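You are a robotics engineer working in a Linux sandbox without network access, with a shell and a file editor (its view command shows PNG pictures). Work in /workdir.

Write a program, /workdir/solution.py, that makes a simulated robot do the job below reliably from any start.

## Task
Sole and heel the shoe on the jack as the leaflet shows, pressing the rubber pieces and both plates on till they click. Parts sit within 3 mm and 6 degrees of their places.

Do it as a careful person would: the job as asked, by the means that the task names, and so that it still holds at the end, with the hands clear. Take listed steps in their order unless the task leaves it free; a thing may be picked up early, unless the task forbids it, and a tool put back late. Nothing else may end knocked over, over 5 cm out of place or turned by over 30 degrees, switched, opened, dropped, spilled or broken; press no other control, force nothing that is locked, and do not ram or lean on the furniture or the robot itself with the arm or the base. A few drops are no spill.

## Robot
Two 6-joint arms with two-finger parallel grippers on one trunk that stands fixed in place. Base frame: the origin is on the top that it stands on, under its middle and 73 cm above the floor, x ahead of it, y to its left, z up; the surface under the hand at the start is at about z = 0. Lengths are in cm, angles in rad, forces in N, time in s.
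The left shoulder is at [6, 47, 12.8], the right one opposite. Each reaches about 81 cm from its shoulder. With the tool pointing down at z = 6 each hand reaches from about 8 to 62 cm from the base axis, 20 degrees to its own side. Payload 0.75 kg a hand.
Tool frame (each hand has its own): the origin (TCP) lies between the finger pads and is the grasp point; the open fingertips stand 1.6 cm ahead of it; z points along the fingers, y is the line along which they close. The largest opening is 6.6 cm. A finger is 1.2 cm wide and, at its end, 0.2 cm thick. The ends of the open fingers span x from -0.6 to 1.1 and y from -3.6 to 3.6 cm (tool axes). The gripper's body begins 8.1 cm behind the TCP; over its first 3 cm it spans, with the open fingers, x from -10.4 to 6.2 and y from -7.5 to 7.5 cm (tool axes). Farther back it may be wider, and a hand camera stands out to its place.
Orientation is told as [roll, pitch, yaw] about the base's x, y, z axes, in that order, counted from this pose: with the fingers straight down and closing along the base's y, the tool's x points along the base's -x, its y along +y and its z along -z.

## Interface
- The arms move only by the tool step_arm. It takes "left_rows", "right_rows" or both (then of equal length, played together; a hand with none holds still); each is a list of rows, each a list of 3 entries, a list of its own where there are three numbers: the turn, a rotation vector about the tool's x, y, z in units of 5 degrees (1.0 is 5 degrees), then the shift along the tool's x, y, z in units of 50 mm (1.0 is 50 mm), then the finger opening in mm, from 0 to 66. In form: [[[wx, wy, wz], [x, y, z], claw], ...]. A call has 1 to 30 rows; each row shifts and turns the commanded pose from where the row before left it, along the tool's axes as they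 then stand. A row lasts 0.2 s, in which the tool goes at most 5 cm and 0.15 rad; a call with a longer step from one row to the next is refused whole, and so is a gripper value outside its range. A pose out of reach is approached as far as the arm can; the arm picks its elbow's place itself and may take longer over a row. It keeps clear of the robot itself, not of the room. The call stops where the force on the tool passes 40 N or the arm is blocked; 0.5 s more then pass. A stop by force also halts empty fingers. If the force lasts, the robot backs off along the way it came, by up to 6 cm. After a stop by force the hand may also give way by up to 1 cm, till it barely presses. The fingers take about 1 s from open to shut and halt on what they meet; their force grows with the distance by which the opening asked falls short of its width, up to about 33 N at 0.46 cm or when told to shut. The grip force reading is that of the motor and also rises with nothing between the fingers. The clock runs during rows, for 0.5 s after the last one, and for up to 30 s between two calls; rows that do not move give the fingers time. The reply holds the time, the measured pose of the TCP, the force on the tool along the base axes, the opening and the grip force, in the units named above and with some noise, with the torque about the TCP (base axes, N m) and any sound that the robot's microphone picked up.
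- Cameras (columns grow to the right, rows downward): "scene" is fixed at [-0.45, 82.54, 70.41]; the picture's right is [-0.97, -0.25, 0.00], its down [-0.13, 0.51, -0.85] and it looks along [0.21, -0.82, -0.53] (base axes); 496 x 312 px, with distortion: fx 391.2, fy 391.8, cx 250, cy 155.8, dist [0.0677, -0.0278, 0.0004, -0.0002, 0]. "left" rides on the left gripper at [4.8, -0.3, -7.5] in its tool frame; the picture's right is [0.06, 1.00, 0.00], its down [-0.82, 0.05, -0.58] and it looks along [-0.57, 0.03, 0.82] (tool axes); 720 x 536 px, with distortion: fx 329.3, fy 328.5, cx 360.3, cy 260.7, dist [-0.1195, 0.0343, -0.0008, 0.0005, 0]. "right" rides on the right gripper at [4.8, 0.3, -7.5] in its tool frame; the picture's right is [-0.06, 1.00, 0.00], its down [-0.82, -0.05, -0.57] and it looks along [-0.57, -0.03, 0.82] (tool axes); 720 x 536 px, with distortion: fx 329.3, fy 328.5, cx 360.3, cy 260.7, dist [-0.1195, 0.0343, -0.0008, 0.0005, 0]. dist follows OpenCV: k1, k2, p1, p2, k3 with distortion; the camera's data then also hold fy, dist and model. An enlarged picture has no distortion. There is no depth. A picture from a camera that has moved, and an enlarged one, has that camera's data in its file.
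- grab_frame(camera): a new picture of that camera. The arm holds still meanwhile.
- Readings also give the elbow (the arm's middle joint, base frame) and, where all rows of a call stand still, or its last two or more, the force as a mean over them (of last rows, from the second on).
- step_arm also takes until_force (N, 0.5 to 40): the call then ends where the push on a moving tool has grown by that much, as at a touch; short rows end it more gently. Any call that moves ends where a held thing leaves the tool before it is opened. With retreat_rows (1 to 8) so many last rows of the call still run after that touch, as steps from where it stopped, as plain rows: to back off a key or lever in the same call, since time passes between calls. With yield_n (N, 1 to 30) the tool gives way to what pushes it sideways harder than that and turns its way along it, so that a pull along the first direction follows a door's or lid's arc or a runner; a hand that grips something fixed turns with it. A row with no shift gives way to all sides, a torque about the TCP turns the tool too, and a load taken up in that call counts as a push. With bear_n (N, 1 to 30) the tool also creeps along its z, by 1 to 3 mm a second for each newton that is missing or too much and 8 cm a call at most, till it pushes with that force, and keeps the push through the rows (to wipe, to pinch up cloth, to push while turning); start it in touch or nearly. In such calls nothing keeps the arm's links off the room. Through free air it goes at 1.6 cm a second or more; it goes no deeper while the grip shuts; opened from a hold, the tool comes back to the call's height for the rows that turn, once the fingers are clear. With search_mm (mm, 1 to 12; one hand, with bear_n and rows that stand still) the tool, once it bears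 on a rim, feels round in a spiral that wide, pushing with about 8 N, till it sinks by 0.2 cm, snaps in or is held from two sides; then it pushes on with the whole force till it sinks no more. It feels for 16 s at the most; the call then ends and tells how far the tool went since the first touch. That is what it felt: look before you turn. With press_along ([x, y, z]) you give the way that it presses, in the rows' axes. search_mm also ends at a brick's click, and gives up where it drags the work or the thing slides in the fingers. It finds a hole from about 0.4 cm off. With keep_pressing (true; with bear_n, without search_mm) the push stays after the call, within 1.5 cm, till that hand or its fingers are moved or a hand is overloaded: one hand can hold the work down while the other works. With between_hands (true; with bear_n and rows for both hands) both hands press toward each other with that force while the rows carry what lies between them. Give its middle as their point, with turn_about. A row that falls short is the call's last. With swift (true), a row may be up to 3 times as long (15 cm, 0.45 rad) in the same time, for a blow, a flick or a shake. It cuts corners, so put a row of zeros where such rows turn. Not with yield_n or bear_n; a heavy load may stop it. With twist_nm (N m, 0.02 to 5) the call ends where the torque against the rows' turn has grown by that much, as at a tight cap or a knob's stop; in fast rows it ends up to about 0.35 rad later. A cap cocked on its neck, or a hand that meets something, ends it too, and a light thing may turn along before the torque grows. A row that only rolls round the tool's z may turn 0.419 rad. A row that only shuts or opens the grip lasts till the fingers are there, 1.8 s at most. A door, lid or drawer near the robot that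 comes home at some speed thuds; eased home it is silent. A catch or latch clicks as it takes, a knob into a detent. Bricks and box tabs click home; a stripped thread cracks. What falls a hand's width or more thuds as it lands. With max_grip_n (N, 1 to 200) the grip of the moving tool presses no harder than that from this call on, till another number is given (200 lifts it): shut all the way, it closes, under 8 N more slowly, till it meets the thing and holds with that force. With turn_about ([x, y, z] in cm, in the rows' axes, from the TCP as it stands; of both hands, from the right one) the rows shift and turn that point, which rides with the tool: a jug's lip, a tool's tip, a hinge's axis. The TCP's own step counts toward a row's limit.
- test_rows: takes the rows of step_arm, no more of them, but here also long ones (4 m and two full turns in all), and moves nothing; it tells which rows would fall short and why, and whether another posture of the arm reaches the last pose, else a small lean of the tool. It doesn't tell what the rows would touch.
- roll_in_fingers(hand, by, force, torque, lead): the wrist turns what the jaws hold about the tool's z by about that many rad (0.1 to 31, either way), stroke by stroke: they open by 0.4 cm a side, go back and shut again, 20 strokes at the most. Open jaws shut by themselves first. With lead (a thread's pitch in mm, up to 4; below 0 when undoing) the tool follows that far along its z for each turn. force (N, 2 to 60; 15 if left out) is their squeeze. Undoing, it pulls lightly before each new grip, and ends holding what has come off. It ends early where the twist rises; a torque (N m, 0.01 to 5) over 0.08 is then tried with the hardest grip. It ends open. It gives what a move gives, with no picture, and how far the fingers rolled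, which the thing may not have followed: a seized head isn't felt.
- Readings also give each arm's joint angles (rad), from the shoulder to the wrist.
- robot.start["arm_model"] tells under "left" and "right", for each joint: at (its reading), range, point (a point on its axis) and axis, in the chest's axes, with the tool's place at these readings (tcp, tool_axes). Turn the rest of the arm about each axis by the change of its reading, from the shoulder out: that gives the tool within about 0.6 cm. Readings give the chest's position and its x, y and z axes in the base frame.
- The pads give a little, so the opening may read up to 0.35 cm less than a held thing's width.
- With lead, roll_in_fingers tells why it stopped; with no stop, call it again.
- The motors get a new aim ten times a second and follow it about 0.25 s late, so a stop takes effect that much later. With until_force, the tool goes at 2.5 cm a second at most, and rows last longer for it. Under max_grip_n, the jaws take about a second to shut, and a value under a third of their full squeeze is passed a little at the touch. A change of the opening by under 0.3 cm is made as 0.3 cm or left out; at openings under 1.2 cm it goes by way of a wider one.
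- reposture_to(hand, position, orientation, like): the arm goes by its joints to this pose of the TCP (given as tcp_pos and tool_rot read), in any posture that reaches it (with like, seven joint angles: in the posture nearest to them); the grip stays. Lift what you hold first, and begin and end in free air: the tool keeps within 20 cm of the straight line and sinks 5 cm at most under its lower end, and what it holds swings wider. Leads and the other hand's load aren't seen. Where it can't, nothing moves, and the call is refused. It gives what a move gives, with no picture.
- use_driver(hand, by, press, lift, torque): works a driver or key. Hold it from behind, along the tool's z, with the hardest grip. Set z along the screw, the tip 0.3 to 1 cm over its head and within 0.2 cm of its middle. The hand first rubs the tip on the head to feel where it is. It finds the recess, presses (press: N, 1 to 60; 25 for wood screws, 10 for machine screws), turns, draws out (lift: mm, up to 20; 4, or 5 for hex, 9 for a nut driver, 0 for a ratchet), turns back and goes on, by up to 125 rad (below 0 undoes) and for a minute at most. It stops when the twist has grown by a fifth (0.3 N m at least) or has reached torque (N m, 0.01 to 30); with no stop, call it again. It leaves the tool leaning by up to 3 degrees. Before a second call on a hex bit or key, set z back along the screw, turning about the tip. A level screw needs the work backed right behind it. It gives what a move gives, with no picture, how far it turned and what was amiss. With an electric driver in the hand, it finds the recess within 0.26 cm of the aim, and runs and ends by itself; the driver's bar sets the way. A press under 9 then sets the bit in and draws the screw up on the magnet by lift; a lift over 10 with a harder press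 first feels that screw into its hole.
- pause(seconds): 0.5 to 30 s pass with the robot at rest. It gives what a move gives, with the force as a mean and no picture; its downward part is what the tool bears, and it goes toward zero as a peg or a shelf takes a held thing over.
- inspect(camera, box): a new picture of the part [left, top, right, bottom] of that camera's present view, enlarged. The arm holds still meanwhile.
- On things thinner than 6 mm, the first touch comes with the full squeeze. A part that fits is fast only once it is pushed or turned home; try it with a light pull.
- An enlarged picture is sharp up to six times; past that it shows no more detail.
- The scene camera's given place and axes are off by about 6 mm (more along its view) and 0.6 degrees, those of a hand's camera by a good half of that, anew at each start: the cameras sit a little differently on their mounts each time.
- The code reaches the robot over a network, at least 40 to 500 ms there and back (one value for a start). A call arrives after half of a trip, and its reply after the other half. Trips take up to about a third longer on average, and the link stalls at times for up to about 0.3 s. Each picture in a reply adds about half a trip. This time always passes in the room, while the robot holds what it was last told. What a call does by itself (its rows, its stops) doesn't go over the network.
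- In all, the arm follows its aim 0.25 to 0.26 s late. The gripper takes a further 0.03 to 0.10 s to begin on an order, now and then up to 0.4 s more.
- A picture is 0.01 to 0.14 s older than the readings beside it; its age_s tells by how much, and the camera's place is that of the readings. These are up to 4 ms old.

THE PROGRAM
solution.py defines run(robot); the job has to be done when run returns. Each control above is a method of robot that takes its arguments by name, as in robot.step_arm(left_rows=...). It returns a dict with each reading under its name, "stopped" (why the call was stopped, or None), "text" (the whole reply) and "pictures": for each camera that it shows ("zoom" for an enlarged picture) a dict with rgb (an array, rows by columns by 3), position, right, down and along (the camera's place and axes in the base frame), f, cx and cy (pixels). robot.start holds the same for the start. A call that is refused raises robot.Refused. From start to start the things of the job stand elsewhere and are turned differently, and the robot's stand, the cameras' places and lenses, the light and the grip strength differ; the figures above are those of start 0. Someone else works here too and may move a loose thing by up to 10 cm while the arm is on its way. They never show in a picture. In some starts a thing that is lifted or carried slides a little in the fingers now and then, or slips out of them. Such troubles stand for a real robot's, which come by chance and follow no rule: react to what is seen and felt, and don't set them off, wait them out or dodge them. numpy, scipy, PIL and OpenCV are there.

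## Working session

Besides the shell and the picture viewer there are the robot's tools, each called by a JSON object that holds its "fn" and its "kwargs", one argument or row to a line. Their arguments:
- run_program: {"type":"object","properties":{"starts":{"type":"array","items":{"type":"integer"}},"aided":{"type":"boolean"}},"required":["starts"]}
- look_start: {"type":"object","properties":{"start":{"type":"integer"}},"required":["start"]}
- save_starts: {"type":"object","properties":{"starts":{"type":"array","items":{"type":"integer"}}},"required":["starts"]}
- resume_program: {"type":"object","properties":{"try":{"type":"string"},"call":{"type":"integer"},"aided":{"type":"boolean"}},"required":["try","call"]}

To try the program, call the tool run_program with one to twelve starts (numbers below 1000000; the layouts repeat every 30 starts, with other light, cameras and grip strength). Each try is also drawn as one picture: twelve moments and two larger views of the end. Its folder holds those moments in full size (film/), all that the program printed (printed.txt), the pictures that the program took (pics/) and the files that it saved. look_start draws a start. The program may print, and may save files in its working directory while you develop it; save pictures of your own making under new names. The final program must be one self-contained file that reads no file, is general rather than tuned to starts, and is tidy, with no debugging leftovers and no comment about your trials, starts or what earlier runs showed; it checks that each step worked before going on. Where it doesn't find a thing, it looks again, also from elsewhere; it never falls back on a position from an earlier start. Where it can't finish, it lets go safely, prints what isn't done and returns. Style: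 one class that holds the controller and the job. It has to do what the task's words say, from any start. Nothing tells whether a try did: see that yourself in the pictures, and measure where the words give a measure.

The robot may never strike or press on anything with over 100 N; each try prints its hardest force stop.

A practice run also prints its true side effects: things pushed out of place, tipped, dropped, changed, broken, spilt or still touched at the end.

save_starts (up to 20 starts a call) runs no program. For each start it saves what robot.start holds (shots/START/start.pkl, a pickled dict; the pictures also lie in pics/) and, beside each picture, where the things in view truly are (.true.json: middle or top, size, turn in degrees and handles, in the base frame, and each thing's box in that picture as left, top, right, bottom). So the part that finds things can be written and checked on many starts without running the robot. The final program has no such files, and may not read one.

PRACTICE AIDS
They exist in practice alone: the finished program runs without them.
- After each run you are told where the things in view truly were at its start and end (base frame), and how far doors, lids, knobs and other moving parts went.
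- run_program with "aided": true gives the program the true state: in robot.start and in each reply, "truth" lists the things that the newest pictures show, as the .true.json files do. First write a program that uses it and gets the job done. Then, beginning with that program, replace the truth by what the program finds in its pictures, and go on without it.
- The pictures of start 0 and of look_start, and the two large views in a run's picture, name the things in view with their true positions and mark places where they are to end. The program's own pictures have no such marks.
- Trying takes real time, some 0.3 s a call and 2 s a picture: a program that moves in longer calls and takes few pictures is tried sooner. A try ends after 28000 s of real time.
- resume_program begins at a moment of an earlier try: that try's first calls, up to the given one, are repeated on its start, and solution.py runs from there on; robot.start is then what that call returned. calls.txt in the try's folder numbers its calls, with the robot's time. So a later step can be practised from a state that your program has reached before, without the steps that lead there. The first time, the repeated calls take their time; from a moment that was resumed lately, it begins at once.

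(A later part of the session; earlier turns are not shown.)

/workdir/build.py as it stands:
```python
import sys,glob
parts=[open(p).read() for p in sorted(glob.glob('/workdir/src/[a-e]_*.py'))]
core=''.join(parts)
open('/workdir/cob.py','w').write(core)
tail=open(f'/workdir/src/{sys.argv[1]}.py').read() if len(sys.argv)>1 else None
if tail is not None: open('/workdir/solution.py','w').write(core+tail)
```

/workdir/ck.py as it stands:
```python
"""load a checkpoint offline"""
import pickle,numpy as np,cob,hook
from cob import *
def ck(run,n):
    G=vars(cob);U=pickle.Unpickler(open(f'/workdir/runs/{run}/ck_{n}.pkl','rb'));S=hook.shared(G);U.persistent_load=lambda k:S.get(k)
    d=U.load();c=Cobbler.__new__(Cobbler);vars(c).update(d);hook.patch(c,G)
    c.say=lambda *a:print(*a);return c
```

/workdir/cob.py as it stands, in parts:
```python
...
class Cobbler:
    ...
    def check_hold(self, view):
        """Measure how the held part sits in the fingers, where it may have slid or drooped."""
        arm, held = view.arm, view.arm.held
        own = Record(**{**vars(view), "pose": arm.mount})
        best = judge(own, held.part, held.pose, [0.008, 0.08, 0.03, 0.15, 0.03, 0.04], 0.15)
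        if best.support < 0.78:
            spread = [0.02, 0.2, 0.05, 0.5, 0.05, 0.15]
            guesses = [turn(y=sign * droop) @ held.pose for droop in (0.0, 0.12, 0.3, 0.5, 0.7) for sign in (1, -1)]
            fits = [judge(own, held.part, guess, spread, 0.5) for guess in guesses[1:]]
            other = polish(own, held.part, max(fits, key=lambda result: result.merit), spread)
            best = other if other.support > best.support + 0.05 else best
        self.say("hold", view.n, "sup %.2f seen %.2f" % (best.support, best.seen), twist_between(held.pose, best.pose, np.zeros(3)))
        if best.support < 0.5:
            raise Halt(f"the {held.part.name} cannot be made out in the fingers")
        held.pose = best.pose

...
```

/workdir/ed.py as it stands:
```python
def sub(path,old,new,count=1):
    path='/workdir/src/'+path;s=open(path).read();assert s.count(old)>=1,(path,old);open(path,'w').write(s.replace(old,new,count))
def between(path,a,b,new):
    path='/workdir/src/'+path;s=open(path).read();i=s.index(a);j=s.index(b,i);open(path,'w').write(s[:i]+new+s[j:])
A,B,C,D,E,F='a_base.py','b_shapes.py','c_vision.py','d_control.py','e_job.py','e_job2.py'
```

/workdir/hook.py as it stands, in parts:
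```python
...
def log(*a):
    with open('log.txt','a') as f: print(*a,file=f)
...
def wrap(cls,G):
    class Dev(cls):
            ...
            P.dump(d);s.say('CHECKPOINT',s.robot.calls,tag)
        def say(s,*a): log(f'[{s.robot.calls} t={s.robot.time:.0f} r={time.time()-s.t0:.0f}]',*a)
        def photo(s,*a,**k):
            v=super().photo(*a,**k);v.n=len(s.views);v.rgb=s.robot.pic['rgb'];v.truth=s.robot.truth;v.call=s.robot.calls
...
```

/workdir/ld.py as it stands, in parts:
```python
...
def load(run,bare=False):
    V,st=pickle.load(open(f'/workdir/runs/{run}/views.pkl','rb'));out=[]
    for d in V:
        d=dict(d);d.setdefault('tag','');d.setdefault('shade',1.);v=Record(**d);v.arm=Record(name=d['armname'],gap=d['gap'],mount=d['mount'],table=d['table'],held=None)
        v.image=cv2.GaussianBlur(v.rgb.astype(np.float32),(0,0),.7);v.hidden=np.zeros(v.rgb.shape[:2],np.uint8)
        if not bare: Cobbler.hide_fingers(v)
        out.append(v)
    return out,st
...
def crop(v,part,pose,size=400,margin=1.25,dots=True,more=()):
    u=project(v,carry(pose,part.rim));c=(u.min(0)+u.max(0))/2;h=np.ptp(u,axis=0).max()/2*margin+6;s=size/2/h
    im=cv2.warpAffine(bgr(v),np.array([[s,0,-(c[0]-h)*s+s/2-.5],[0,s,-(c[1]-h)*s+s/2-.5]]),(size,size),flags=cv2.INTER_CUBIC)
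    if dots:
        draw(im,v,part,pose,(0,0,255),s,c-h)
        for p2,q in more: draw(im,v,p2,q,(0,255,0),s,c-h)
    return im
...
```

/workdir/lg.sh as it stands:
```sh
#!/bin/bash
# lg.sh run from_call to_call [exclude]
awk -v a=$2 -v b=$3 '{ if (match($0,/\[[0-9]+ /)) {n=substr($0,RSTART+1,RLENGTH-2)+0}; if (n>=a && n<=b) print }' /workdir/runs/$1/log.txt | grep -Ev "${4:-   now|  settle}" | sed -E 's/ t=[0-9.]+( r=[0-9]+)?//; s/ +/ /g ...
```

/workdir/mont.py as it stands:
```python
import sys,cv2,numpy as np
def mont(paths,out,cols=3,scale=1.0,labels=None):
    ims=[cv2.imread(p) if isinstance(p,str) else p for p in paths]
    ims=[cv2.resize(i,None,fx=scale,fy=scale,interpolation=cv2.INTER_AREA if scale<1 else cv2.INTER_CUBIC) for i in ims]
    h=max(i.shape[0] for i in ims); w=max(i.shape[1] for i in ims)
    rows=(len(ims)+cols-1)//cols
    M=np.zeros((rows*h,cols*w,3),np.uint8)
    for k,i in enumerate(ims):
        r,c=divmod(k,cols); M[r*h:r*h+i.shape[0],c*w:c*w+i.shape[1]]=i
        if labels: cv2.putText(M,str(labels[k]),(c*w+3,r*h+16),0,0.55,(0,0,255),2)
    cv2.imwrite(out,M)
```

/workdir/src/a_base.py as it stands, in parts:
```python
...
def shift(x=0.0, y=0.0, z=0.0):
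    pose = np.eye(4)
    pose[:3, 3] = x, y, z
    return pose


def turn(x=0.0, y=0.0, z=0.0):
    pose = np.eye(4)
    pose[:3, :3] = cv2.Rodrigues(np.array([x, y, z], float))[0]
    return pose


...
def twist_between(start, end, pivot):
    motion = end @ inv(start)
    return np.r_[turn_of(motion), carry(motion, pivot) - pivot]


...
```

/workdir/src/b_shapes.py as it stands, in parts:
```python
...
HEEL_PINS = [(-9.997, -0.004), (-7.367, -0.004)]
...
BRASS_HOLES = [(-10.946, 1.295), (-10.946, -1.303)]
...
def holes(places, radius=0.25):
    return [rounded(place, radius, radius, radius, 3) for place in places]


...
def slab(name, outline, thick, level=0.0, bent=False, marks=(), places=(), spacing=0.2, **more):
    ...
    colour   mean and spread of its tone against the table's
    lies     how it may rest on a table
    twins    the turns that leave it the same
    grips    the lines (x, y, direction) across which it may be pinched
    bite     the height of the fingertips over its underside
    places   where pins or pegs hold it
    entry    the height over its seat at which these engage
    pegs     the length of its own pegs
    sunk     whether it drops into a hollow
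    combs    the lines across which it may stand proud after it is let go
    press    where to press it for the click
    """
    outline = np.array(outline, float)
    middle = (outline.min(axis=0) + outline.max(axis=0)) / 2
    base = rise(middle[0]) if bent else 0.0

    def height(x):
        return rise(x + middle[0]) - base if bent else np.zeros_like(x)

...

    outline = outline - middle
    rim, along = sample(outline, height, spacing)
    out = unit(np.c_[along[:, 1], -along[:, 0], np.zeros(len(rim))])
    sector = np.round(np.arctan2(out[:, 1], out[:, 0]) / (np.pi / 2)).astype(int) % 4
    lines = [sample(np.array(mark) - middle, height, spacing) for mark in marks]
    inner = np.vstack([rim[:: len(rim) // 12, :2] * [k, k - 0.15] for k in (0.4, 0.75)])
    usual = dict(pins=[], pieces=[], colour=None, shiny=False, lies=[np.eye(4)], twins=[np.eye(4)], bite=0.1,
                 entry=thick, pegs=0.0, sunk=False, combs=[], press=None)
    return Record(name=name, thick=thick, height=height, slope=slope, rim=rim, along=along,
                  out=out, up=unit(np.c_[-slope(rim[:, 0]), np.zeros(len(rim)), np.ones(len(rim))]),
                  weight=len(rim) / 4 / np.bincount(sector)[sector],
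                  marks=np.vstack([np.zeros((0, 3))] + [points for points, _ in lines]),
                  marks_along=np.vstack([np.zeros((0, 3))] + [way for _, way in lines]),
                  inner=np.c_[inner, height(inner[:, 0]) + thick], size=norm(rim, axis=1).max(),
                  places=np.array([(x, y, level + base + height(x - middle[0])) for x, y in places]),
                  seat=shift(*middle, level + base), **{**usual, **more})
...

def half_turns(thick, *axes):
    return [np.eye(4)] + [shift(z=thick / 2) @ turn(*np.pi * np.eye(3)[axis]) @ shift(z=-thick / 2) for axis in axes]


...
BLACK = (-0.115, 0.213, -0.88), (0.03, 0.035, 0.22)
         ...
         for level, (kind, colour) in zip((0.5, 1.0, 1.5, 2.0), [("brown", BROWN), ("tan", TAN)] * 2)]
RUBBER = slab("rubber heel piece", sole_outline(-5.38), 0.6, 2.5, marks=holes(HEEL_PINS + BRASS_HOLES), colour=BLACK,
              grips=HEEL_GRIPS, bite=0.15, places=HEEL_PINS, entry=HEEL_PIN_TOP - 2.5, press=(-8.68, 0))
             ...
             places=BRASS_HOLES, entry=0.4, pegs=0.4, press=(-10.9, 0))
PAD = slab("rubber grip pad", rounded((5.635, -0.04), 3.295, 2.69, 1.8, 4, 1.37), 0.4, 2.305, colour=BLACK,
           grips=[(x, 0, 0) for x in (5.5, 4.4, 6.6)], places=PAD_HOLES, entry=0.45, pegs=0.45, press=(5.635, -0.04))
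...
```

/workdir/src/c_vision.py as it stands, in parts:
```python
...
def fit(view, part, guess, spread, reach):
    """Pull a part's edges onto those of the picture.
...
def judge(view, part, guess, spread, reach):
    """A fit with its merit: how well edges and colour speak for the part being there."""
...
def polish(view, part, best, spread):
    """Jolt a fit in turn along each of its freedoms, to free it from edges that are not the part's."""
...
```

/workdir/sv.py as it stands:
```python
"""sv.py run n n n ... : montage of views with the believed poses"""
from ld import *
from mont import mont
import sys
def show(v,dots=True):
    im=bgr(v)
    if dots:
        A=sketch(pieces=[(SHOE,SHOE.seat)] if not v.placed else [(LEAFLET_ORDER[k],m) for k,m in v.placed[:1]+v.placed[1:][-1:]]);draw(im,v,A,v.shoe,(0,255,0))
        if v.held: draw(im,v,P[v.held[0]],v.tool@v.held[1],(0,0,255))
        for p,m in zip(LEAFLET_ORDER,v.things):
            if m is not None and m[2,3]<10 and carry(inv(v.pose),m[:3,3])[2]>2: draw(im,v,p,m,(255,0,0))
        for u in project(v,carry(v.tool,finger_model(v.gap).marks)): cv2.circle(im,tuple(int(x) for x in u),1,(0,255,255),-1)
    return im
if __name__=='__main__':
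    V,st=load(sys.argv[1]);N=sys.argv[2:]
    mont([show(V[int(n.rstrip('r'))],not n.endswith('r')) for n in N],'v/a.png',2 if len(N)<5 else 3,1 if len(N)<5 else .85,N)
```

```bash
cd /workdir && python sv.py 023_start2 3 3r 7 7r 8 8r; ./lg.sh 023_start2 470 1000 "settle|route|   pins sup .00|examine|lower|at part|plan|hold" | head -60
```

```text
[479] gripped 5.34 5.935 [ . -.001 -. .051 -.03 .05 ] [.7 .1 4.3]
[482] shoe 40 sup .40 seen .67 [ . -. .008 -.036 .1 .401]
[484] HALT the rubber heel piece cannot be made out in the fingers
[502] gripped 5.54 6.089 [-.002 -.002 .004 .032 .05 .05 ] [-1.2 1.8 3.2]
[505] HALT the rubber heel piece cannot be made out in the fingers
[522] gripped 5.39 5.935 [ .001 -.001 .001 -.009 -.001 .038] [-3.6 -.4 6.1]
[525] shoe 49 sup .32 seen 1.00 [-. . .016 -.151 -.09 .37 ]
[527] shoe 50 sup .46 seen 1.00 [-. -. .011 -.165 -.073 .311]
[529] shoe 51 sup .39 seen .87 [ . . .014 -.191 -.055 .15 ]
[531] shoe 52 sup .38 seen .71 [ . . -.005 -.096 .034 .379]
[531] HALT the shoe was not seen
[552] gripped 5.55 6.089 [-. . -. .02 -. .051] [ .3 -.3 6.1]
[555] shoe 56 sup .31 seen 1.00 [-. . .015 -.082 .004 .135]
[557] shoe 57 sup .39 seen .77 [ . -. .014 -.09 -.015 .143]
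[559] shoe 58 sup .33 seen .93 [-. -. .014 -.222 .018 -.022]
[561] shoe 59 sup .51 seen .85 [ . -. .012 -.154 -.017 .332]
[561] HALT the shoe was not seen
[581] gripped 5.39 5.935 [ .001 -.007 .002 .082 -.005 -.019] [-2.9 -.9 .3]
[584] shoe 63 sup .30 seen 1.00 [-. . .015 -.165 -.103 .405]
[586] shoe 64 sup .51 seen .88 [ . -. .012 -.148 -.047 .318]
[588] shoe 65 sup .41 seen .90 [ . . .014 -.22 -.092 .363]
[590] shoe 66 sup .37 seen .70 [ . . -.004 -.084 -.009 .415]
[590] HALT the shoe was not seen
[607] gripped 5.38 5.935 [-. . -. .021 -. .029] [ .4 -.1 7.6]
[610] HALT the rubber heel piece cannot be made out in the fingers
[629] gripped 5.54 6.089 [-.001 .001 .001 .008 -.001 .03 ] [.7 . 7.2]
[632] HALT the rubber heel piece cannot be made out in the fingers
[650] gripped 5.54 6.089 [ .001 -.003 -.002 -.036 .02 -.019] [-1.7 -1.2 .4]
[653] shoe 78 sup .32 seen .80 [-. -. .013 -.111 -.086 .17 ]
[655] shoe 79 sup .29 seen .97 [-. . .013 -.034 -.096 -.022]
[657] shoe 80 sup .40 seen .66 [-. -. -.003 -.112 -.027 .38 ]
[659] shoe 81 sup .60 seen .78 [-. . .013 .248 -.342 .558]
[659] pins sup .00 seen 1.00 [ . -. -.013 . . -. ]
[662] shoe 82 sup .66 seen .29 [ . -. . -.01 .026 .025]
[662] pins sup .00 seen .00 [-. . -. -. . .]
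[667] thread (0, 0) miss .4 entry .58 [ .616 -.2 .531 .611 -.189 .694]
[670] shoe 84 sup .58 seen .33 [ . . . -.003 -.006 -.001]
[670] pins sup .00 seen .00 [-. -. -. . . .]
[675] thread (0, 0) miss .7 entry .58 [ .101 -.076 .495 .101 -.069 .482]
[678] shoe 86 sup .65 seen .29 [ . -. . . -.005 -.004]
[678] pins sup .00 seen .00 [-. . -. . -. -.]
[684] thread (.16, 0) miss .3 entry .58 [-.013 -.078 .465 -.013 -.056 .441]
[687] shoe 88 sup .60 seen .33 [-. -. . .005 .013 .007]
[687] pins sup .00 seen .00 [ . . -. . . -.]
[690] thread (-.16, 0) miss .8 entry .58 [-.261 -.036 .479 -.261 -.028 .451]
[693] shoe 90 sup .21 seen 1.00 [-. . -.024 .022 -.082 .213]
[695] shoe 91 sup .16 seen .87 [-. . .004 -.196 .071 -.019]
[697] shoe 92 sup .12 seen .82 [ . . .012 -.073 .027 -.002]
[699] shoe 93 sup .32 seen .72 [ . . .005 -.182 .153 .173]
[699] HALT the shoe was not seen
Traceback (most recent call last):
 File "solution.py", line 1823, in run
 if not t.done: c.fit_on(t)
 ~~~~~~~~^^^
 File "/workdir/hook.py", line 64, in fit_on
 s.checkpoint(thing.part.name);return super().fit_on(thing)
 ~~~~~~~~~~~~~~^^^^^^^
 File "solution.py", line 1777, in fit_on
 raise Halt(str(trouble))
<run_path>.Halt: the shoe was not seen
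```

View /workdir/v/a.png

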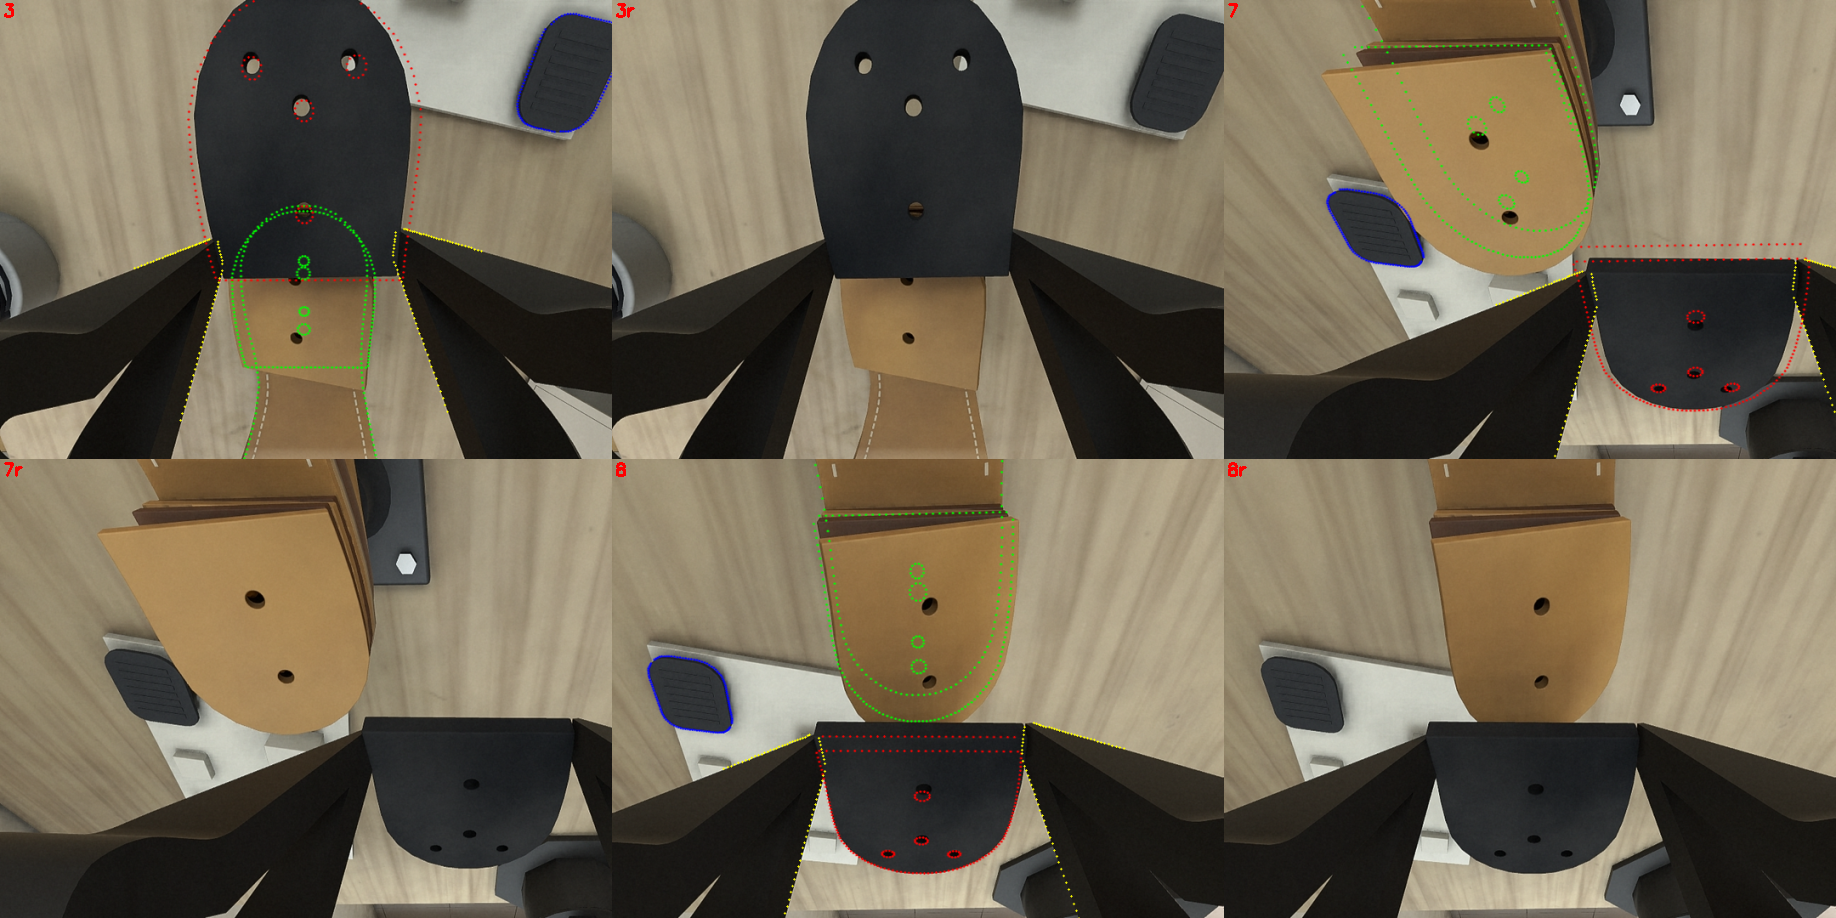

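```bash
cd /workdir && ls runs/023_start2/film runs/023_start2/pics | head -40; sed -n '1,3p;312,334p' runs/023_start2/calls.txt | cut -c1-150; echo; sed -n '312,322p' runs/022_start2/calls.txt | cut -c1-150
```

```text
runs/023_start2/film:
00_386s.png
01_432s.png
02_481s.png
03_534s.png
04_597s.png
05_666s.png
06_743s.png
07_826s.png
08_918s.png
09_1022s.png
10_1134s.png
11_1213s.png

runs/023_start2/pics:
361_zoom.json
361_zoom.png
363_zoom.json
363_zoom.png
365_zoom.json
365_zoom.png
367_zoom.json
367_zoom.png
374_zoom.json
374_zoom.png
385_zoom.json
385_zoom.png
387_zoom.json
387_zoom.png
389_zoom.json
389_zoom.png
395_zoom.json
395_zoom.png
397_zoom.json
397_zoom.png
399_zoom.json
399_zoom.png
401_zoom.json
401_zoom.png
412_zoom.json
1 0.9 s reposture_to
2 3.7 s step_arm
3 7.7 s step_arm
312 541.9 s step_arm
313 542.1 s inspect
314 543.4 s step_arm
315 544.4 s step_arm
316 546.3 s step_arm
317 547.4 s step_arm
318 548.5 s step_arm
319 548.7 s inspect
320 555.9 s step_arm
321 556.1 s inspect
322 558.0 s step_arm
323 558.2 s inspect
324 560.5 s step_arm
325 560.7 s inspect
326 562.5 s step_arm
327 564.5 s step_arm
328 566.1 s step_arm
329 568.2 s step_arm
330 574.0 s step_arm
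331 574.2 s inspect
332 575.8 s step_arm
333 577.1 s step_arm
334 582.7 s step_arm

312 541.9 s step_arm
313 542.1 s inspect
314 543.5 s step_arm
315 544.4 s step_arm
316 545.5 s step_arm
317 546.6 s step_arm
318 547.8 s step_arm
319 548.0 s inspect
320 555.2 s step_arm
321 555.4 s inspect
322 557.3 s step_arm
```

View /workdir/runs/023_start2/film.png

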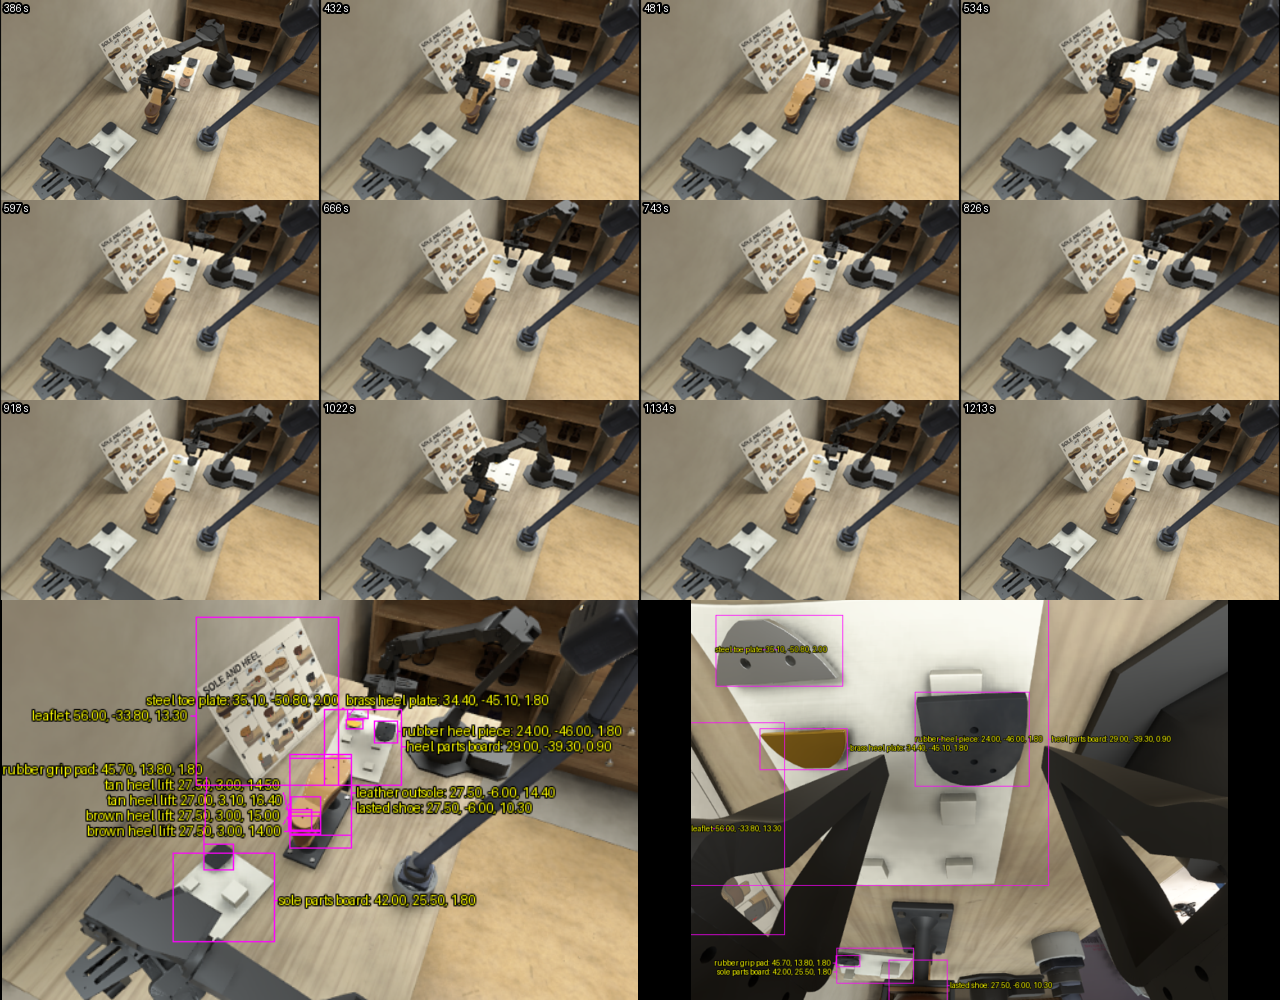

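```bash
cd /workdir
python - <<'E'
from ed import *
sub(B,"def half_turns(",'''def squeezed(part, share):
    """A soft part as it looks when it is pinched to a share of its width."""
    narrow = [1.0, share, 1.0]
    return Record(**{**vars(part), "rim": part.rim * narrow, "marks": part.marks * narrow, "inner": part.inner * narrow})


def half_turns(''')
E
python build.py && cat > t6.py <<'E'
from ld import *
from mont import mont
V,st=load('023_start2');ims=[]
for n in (3,7,16,22,29,36):
    v=V[n];own=Record(**{**vars(v),'pose':v.mount});out=[]
    for k in (.88,.9,.91,.92,.93,.94,.96):
        m=squeezed(RUBBER,k);r=fit(own,m,v.held[1],[.008,.08,.03,.15,.03,.04],.3);r=fit(own,m,r.pose,[.008,.08,.03,.15,.03,.04],.15);out.append((r.support,k,r,m))
    print(n,v.gap,[round(o[0],2) for o in out]);_,k,r,m=max(out,key=lambda o:o[0]);print('   ',k,twist_between(v.held[1],r.pose,np.zeros(3)))
    ims.append(crop(own,m,r.pose,500))
mont(ims,'v/a.png',3)
E
python t6.py
```

```text
3 5.38 [np.float64(0.44), np.float64(0.54), np.float64(0.66), np.float64(0.81), np.float64(0.76), np.float64(0.7), np.float64(0.53)]
    0.92 [ 0.    -0.004 -0.021  0.132  0.012 -0.063]
7 5.38 [np.float64(0.29), np.float64(0.43), np.float64(0.44), np.float64(0.44), np.float64(0.45), np.float64(0.41), np.float64(0.3)]
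    0.93 [-0.001 -0.009  0.021 -0.024  0.004  0.124]
16 5.38 [np.float64(0.48), np.float64(0.61), np.float64(0.67), np.float64(0.8), np.float64(0.72), np.float64(0.59), np.float64(0.4)]
    0.92 [-0.002 -0.058 -0.005  0.292  0.008  0.003]
22 5.38 [np.float64(0.58), np.float64(0.78), np.float64(0.85), np.float64(0.87), np.float64(0.87), np.float64(0.8), np.float64(0.61)]
    0.92 [ 0.009 -0.024  0.042 -0.214 -0.003  0.058]
29 5.55 [np.float64(0.54), np.float64(0.8), np.float64(0.86), np.float64(0.89), np.float64(0.88), np.float64(0.83), np.float64(0.65)]
    0.92 [ 0.003 -0.009  0.024 -0.156  0.008 -0.04 ]
36 5.54 [np.float64(0.42), np.float64(0.49), np.float64(0.57), np.float64(0.82), np.float64(0.7), np.float64(0.56), np.float64(0.47)]
    0.92 [ 0.016 -0.007 -0.013  0.101  0.003 -0.021]
```

View /workdir/v/a.png

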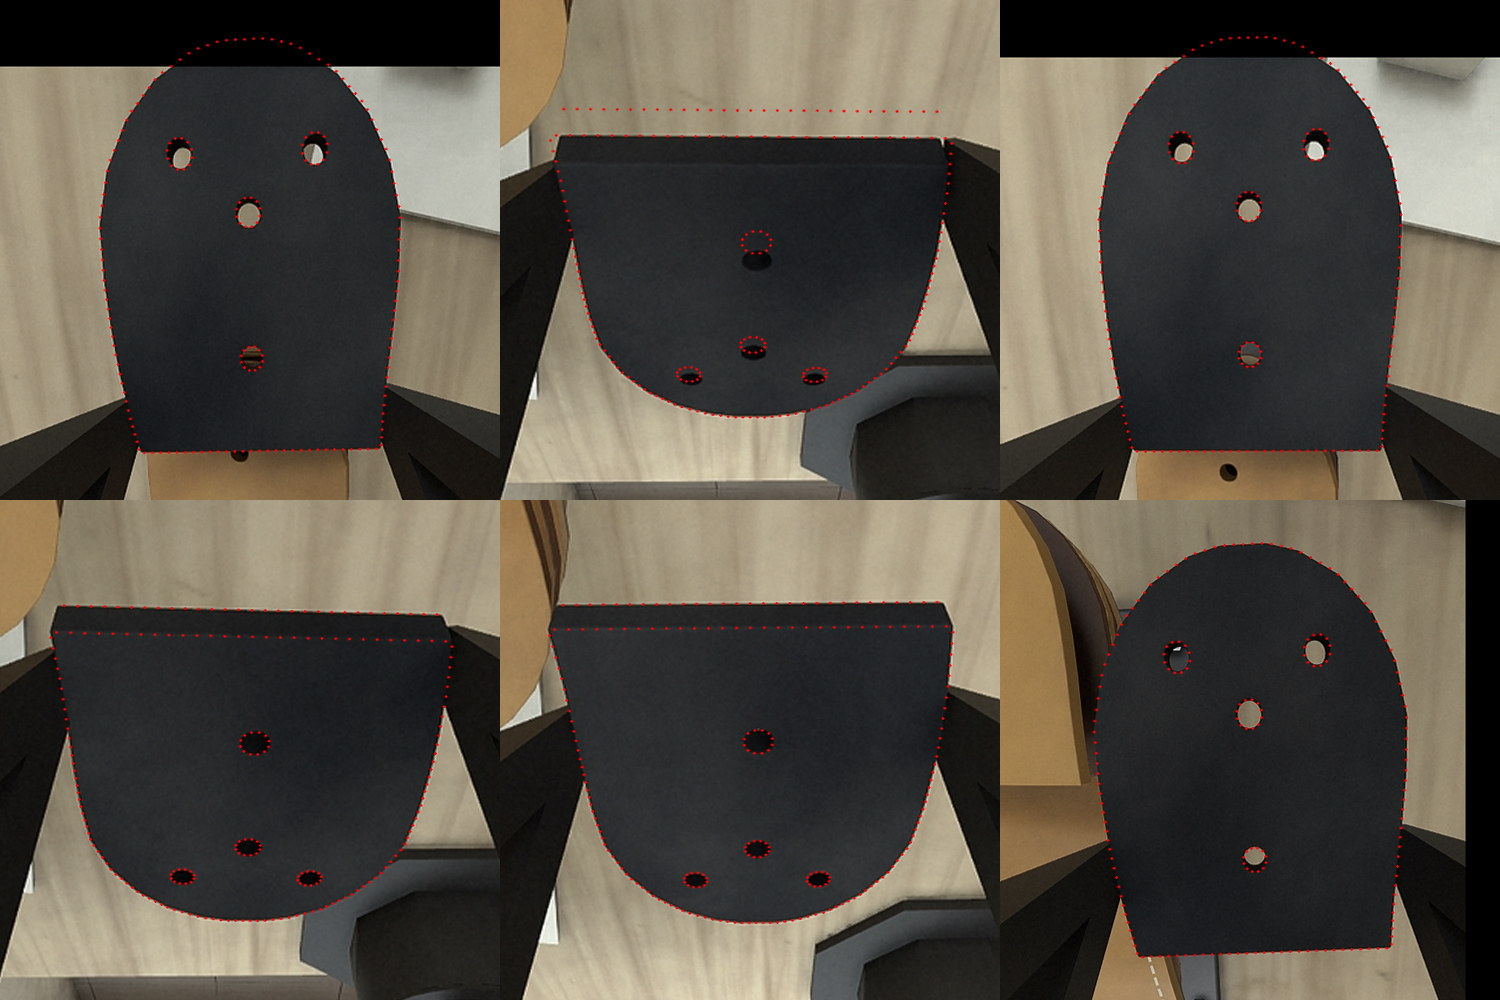

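```bash
cd /workdir && python - <<'E'
from ed import *
sub(B,"    sunk     whether it drops into a hollow\n","    sunk     whether it drops into a hollow\n    soft     whether a pinch squeezes it\n")
sub(B,"sunk=False, combs","sunk=False, soft=False, combs")
sub(B,"marks=holes(HEEL_PINS + BRASS_HOLES), colour=BLACK,","marks=holes(HEEL_PINS + BRASS_HOLES), colour=BLACK, soft=True,")
sub(B,"0.4, 2.305, colour=BLACK,","0.4, 2.305, colour=BLACK, soft=True,")
between(F,"        arm, held = view.arm, view.arm.held","        self.say(\"hold\"",'''        arm, held = view.arm, view.arm.held
        own = Record(**{**vars(view), "pose": arm.mount})
        shape = squeezed(held.part, min((arm.gap + 0.09) / held.width, 1.0)) if held.part.soft else held.part
        best = judge(own, shape, held.pose, [0.008, 0.08, 0.03, 0.15, 0.03, 0.04], 0.15)
        if best.support < 0.78:
            spread = [0.02, 0.2, 0.05, 0.5, 0.05, 0.15]
            moves = [turn(y=droop) for droop in (0.12, 0.3, 0.5, 0.7)] + [shift(x=slide) for slide in (0.3, 0.8)]
            fits = [judge(own, shape, move @ held.pose, spread, 0.5) for move in [np.eye(4), *moves, *map(inv, moves)]]
            other = polish(own, shape, max(fits, key=lambda result: result.merit), spread)
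            best = other if other.support > best.support + 0.05 else best
''')
s=open('/workdir/hook.py').read()
s=s.replace("""        def say(s,*a): log(f'[{s.robot.calls} t={s.robot.time:.0f} r={time.time()-s.t0:.0f}]',*a)
""","""        halts=0;most=3
        def say(s,*a):
            log(f'[{s.robot.calls} t={s.robot.time:.0f} r={time.time()-s.t0:.0f}]',*a)
            s.halts=0 if a[0]=='CHECKPOINT' else s.halts+(a[0]=='HALT')
            if s.halts>s.most: raise RuntimeError('dev: too many halts')
""")
open('/workdir/hook.py','w').write(s)
E
python build.py x_first && python - <<'E'
import sys;sys.path.insert(0,'/workdir')
from ck import *
from ld import load
V,st=load('023_start2');c=ck('022_start2',319);arm=c.right
for n in (3,7,16,22,29,36):
    v=V[n];v.n=n;arm.gap=v.gap;v.arm=arm;arm.held=Record(part=RUBBER,pose=v.held[1],width=5.935 if v.gap<5.45 else 6.089);c.check_hold(v)
E
```

```text
hold 3 sup 0.83 seen 0.77 [ 0.    -0.005 -0.02   0.13   0.011 -0.056]
hold 7 sup 0.89 seen 0.89 [-0.004  0.049  0.021 -0.345 -0.014  0.028]
hold 16 sup 0.81 seen 0.79 [-0.002 -0.056 -0.004  0.285  0.006  0.016]
hold 22 sup 0.86 seen 0.89 [ 0.009 -0.024  0.04  -0.217 -0.004  0.068]
hold 29 sup 0.89 seen 0.89 [ 0.003 -0.014  0.024 -0.178  0.007  0.013]
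hold 36 sup 0.80 seen 0.91 [ 0.01  -0.011 -0.015  0.101  0.003 -0.01 ]
```

{"fn": "run_program", "kwargs": {
  "starts": [2,0]
}}

```text
start 2: the program ran to its end; ended at 878 s after 507 calls; force stops 0; side effects: sole shoe tipped; picture: runs/024_start2/film.png
truly, at the start (base frame, cm): steel shank middle [45.5, 7.8, 0.3], turned 143.0 degrees; cork filler middle [47.6, 22.8, 2.0], turned -102.0 degrees; leather outsole middle [30.1, 32.3, 1.2], turned -11.0 degrees; brown heel lift middle [23.4, -30.4, 2.1], turned -84.0 degrees; tan heel lift middle [32.7, -29.4, 2.1], turned -84.0 degrees; brown heel lift middle [33.7, -38.6, 2.1], turned -84.0 degrees; tan heel lift middle [24.3, -39.6, 2.1], turned -84.0 degrees; rubber heel piece middle [25.3, -48.7, 2.1], turned -84.0 degrees; brass heel plate middle [34.4, -45.1, 1.8], turned -84.0 degrees; steel toe plate middle [35.1, -50.8, 2.0], turned -84.0 degrees; rubber grip pad middle [45.7, 13.8, 1.8], turned -102.0 degrees; lasted shoe middle [27.5, -6.0, 10.3], turned -90.0 degrees; leaflet middle [56.0, -33.8, 13.3], turned -100.0 degrees; heel parts board middle [29.0, -39.3, 0.9], turned -84.0 degrees; sole parts board middle [42.0, 25.5, 1.8], turned -102.0 degrees
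truly, at the end (base frame, cm): steel shank middle [11.2, 4.7, 4.1], turned -85.0 degrees; leather outsole middle [10.8, 2.7, 4.0], turned -85.0 degrees; brown heel lift middle [9.4, 11.6, 3.4], turned -85.0 degrees; tan heel lift middle [8.9, 11.5, 3.5], turned -85.0 degrees; brown heel lift middle [10.4, 11.6, 3.2], turned -85.0 degrees; tan heel lift middle [9.9, 11.6, 3.3], turned -85.0 degrees; rubber heel piece middle [8.4, 11.4, 3.7], turned -85.0 degrees; brass heel plate middle [34.4, -45.1, 1.8], turned -84.0 degrees; steel toe plate middle [35.1, -50.8, 2.0], turned -84.0 degrees; rubber grip pad middle [45.7, 13.8, 1.8], turned -102.0 degrees; lasted shoe middle [14.8, 3.0, 3.3], turned -85.0 degrees; sole parts board middle [42.0, 25.5, 1.8], turned -102.0 degrees; heel parts board middle [29.0, -39.3, 0.9], turned -84.0 degrees; leaflet middle [56.0, -33.8, 13.3], turned -100.0 degrees
failed ['rubber heel piece']

start 0: the program ran to its end; ended at 496 s after 272 calls; force stops 0; side effects: sole outsole is still touched; picture: runs/024_start0/film.png
truly, at the start (base frame, cm): steel shank middle [40.0, 4.9, 0.3], turned -137.0 degrees; cork filler middle [28.2, 26.1, 2.0], turned -73.0 degrees; leather outsole middle [12.9, 15.5, 1.2], turned 155.0 degrees; brown heel lift middle [25.0, -25.0, 2.1], turned -101.0 degrees; tan heel lift middle [34.2, -26.8, 2.1], turned -101.0 degrees; brown heel lift middle [32.4, -35.8, 2.1], turned -101.0 degrees; tan heel lift middle [23.2, -34.0, 2.1], turned -101.0 degrees; rubber heel piece middle [21.4, -43.0, 2.1], turned -101.0 degrees; brass heel plate middle [31.1, -42.3, 1.8], turned -101.0 degrees; steel toe plate middle [30.1, -47.9, 2.0], turned -101.0 degrees; rubber grip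 pad middle [30.9, 17.3, 1.8], turned -73.0 degrees; lasted shoe middle [27.5, -6.0, 10.3], turned -90.0 degrees; heel parts board middle [27.7, -35.1, 0.9], turned -101.0 degrees; leaflet middle [57.0, -24.6, 13.3], turned -93.0 degrees; sole parts board middle [22.0, 25.8, 1.8], turned -73.0 degrees
truly, at the end (base frame, cm): steel shank middle [27.8, -4.1, 13.9], turned -90.0 degrees; cork filler middle [27.4, -11.9, 14.8], turned -90.0 degrees; leather outsole middle [12.0, 12.1, 4.1], turned 150.0 degrees; brown heel lift middle [25.0, -25.0, 2.1], turned -101.0 degrees; tan heel lift middle [34.2, -26.8, 2.1], turned -101.0 degrees; brown heel lift middle [32.4, -35.8, 2.1], turned -101.0 degrees; tan heel lift middle [23.2, -34.0, 2.1], turned -101.0 degrees; rubber heel piece middle [21.4, -43.0, 2.1], turned -101.0 degrees; brass heel plate middle [31.1, -42.3, 1.8], turned -101.0 degrees; steel toe plate middle [30.1, -47.9, 2.0], turned -101.0 degrees; rubber grip pad middle [30.8, 17.4, 1.8], turned -73.0 degrees; sole parts board middle [21.9, 25.8, 1.8], turned -73.0 degrees; lasted shoe middle [27.5, -6.0, 10.3], turned -90.0 degrees; heel parts board middle [27.7, -35.1, 0.9], turned -101.0 degrees; leaflet middle [57.0, -24.6, 13.3], turned -93.0 degrees
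failed ['leather outsole']
```

```bash
cd /workdir; grep -n "CHECKPOINT\|HALT" runs/024_start2/log.txt | cut -c1-120; n=$(grep "CHECKPOINT.*rubber heel" runs/024_start2/log.txt | sed -E 's/^\[([0-9]+).*/\1/'); ./lg.sh 024_start2 $n $((n+62)) "route|   pins sup .00"
```

```text
51:[44 t=98 r=145] CHECKPOINT 44 steel shank
93:[86 t=182 r=253] HALT the steel shank does not sit
107:[103 t=206 r=296] CHECKPOINT 103 cork filler
155:[158 t=304 r=451] CHECKPOINT 158 leather outsole
187:[187 t=348 r=538] CHECKPOINT 187 brown heel lift
218:[214 t=395 r=626] CHECKPOINT 214 tan heel lift
249:[239 t=432 r=700] CHECKPOINT 239 brown heel lift
313:[297 t=531 r=896] CHECKPOINT 297 tan heel lift
331:[310 t=556 r=936] HALT the tan heel lift has slipped out
353:[333 t=603 r=999] HALT the tan heel lift has slipped out
384:[365 t=652 r=1084] CHECKPOINT 365 rubber heel piece
435:[411 t=734 r=1233] HALT the rubber heel piece does not sit
493:[463 t=810 r=1398] HALT the rubber heel piece does not sit
518:[483 t=834 r=1471] HALT the shoe was not seen
541:[507 t=878 r=1566] HALT the rubber heel piece has slipped out
572:    self.say("HALT", why)
[365] seat 87 tan heel lift sup .76 merit .67 colour .92
[365] shoe 87 sup .00 seen .00 [-. -. -. -. . -.002]
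[365] lies [-.001 .009 -.012 -.02 -.061 .041] astray .11
[365] CHECKPOINT 365 rubber heel piece
[365] plan rubber heel piece right cost .18 tilt 14 [2.571 .065 .269] w 5.94 
[368] examine 88 rubber heel piece merit .85 sup .88 seen 1.00 [ 25.927 -48.788 1.683] slant .4
[370] examine 89 rubber heel piece merit .83 sup .86 seen .93 [ 25.926 -48.815 1.697] slant .3
[372] examine 90 rubber heel piece merit .85 sup .87 seen 1.00 [ 25.934 -48.784 1.674] slant .3
[372] settle [ .003 -.006 -.006 .221 -.136 -.62 ] [ 1. 1. 1. 1. -1. 1.]
[373] settle [ .002 .001 .003 .091 .044 -.161] [-1. 1. 1. 1. -1. -1.]
[374] settle [-.001 -.001 .003 .019 -.118 -.04 ] [ 1. 1. 1. 1. -1. -1.]
[375] settle [ .006 .002 .001 -.023 .017 .01 ] [-1. 1. 1. -1. -1. -1.]
[376] lower [ .006 .001 .004 -.067 .074 -.111] [ .3 -1.8 5.2]
[377] lower [ .001 -.003 -.002 -.002 -.023 .06 ] [.2 .9 5.1]
[377] at part [ .001 -.003 -.002 -.002 -.023 .06 ] [.2 .9 5.1]
[378] gripped 5.38 5.935 [-. . . .019 -.01 .02 ] [.7 .4 4.3]
[381] hold 91 sup .63 seen .78 [-.003 -.115 .046 .553 .007 .004]
[381] shoe 91 sup .77 seen .70 [ . . -.009 -.018 -.027 .143]
[381] pins sup .63 seen 1.00 [-. -. .009 .042 .057 -.001]
[384] hold 92 sup .66 seen .77 [-.003 -.009 .005 .037 -.01 -.004]
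[384] shoe 92 sup .00 seen .00 [-. -. -. -.001 . -.002]
[384] settle [ .01 -.001 .006 .015 .015 .133] [-1. -1. 1. 1. -1. -1.]
[385] lower [-.01 -. -.001 .012 -.056 -.355] [ 7. 12.1 4.9]
[386] hold 93 sup .65 seen .78 [-.002 .003 -. -.007 -.002 .016]
[386] thread (0, 0) miss .9 entry .58 [.015 .094 .292 .015 .095 .261]
[390] poise left cost .27 [ .12 . -.993]
[393] seat 94 rubber heel piece sup .81 merit .76 colour .79
[393] shoe 94 sup .00 seen .00 [-. -. -. -.001 . -.002]
[393] lies [ .004 -.007 -.005 .026 -.013 .086] astray .12
[395] settle [-.007 -.003 -.002 -.071 -.098 .441] [ 1. -1. 1. 1. -1. -1.]
[396] settle [-.005 -.001 . -.044 -.094 .312] [ 1. -1. 1. 1. -1. -1.]
[397] settle [ . -.005 .003 .083 -.041 .17 ] [ 1. -1. 1. 1. -1. -1.]
[398] press .0 [-.008 .001 -. .003 -.11 .316] [ 6.4 -12.9 2.8]
[399] press .3 [-.014 -.008 -.001 .05 -.137 .179] [ 1.5 -.6 13.6]
[400] press .6 [-.014 -.008 -.001 .05 -.147 .169] [ 3.3 -4.7 18.8]
[401] press .899 [-.019 -.009 -. .039 -.154 .166] [ 1.6 -5.2 21.7]
[402] press 1.2 [-.03 -.015 .001 .05 -.161 .17 ] [ .7 -3.2 23. ]
[403] press 1.5 [-.031 -.015 .001 .052 -.153 .159] [-.4 . 21.4]
 [404] step_arm ['heard: snap']
[404] press 1.799 [-.037 -.016 .002 .044 -.142 .056] [-1.1 -.8 25. ]
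[405] press 2.1 [-.044 -.018 .002 .045 -.143 .052] [-.4 -1.1 31. ]
[406] press 2.4 [-.049 -.021 .003 .051 -.14 .059] [-2. 2.9 28.6]
[407] press 2.699 [-.052 -.023 .004 .055 -.145 .058] [-.1 -.2 36.3]
[408] press 3.0 [-.056 -.025 .004 .067 -.142 .059] [-5.7 11.8 28.3]
[411] seat 95 rubber heel piece sup .83 merit .78 colour .81
[411] shoe 95 sup .00 seen .00 [-. -. -. -.001 . -.002]
[411] lies [ .002 -.006 -.005 .015 -.037 -.009] astray .06
[411] HALT the rubber heel piece does not sit
[413] plan rubber heel piece left cost .21 tilt 14 [3.102 .091 .269] w 5.94 
[415] examine 96 rubber heel piece merit .75 sup .79 seen .84 [27.518 2.946 15.679] slant .6
[417] examine 97 rubber heel piece merit .76 sup .83 seen .87 [27.512 2.945 15.699] slant .2
[417] plan rubber heel piece left cost .21 tilt 14 [3.102 .091 .269] w 5.94 
[419] examine 98 rubber heel piece merit .81 sup .90 seen .91 [27.501 2.936 15.654] slant .1
[421] examine 99 rubber heel piece merit .76 sup .83 seen .93 [27.502 2.913 15.704] slant .3
[423] examine 100 rubber heel piece merit .80 sup .85 seen 1.00 [27.506 2.925 15.677] slant .2
[423] settle [-.004 -.001 -.007 -.099 -.163 -.351] [ 1. 1. 1. -1. -1. 1.]
[424] settle [-.009 -. .003 -.006 -.063 .122] [ 1. 1. 1. 1. -1. -1.]
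[425] lower [ .002 -.001 . .041 .052 -.137] [ 5.4 -10.1 -.6]
[426] lower [ .002 -.001 . .041 .042 -.167] [ 3.4 -6.2 -2.3]
[426] at part [ .002 -.001 . .041 .042 -.167] [ 3.4 -6.2 -2.3]
[427] gripped 5.79 5.935 [-. -. -. -.01 -.02 -.02] [ 2.5 -6.5 -.1]
```

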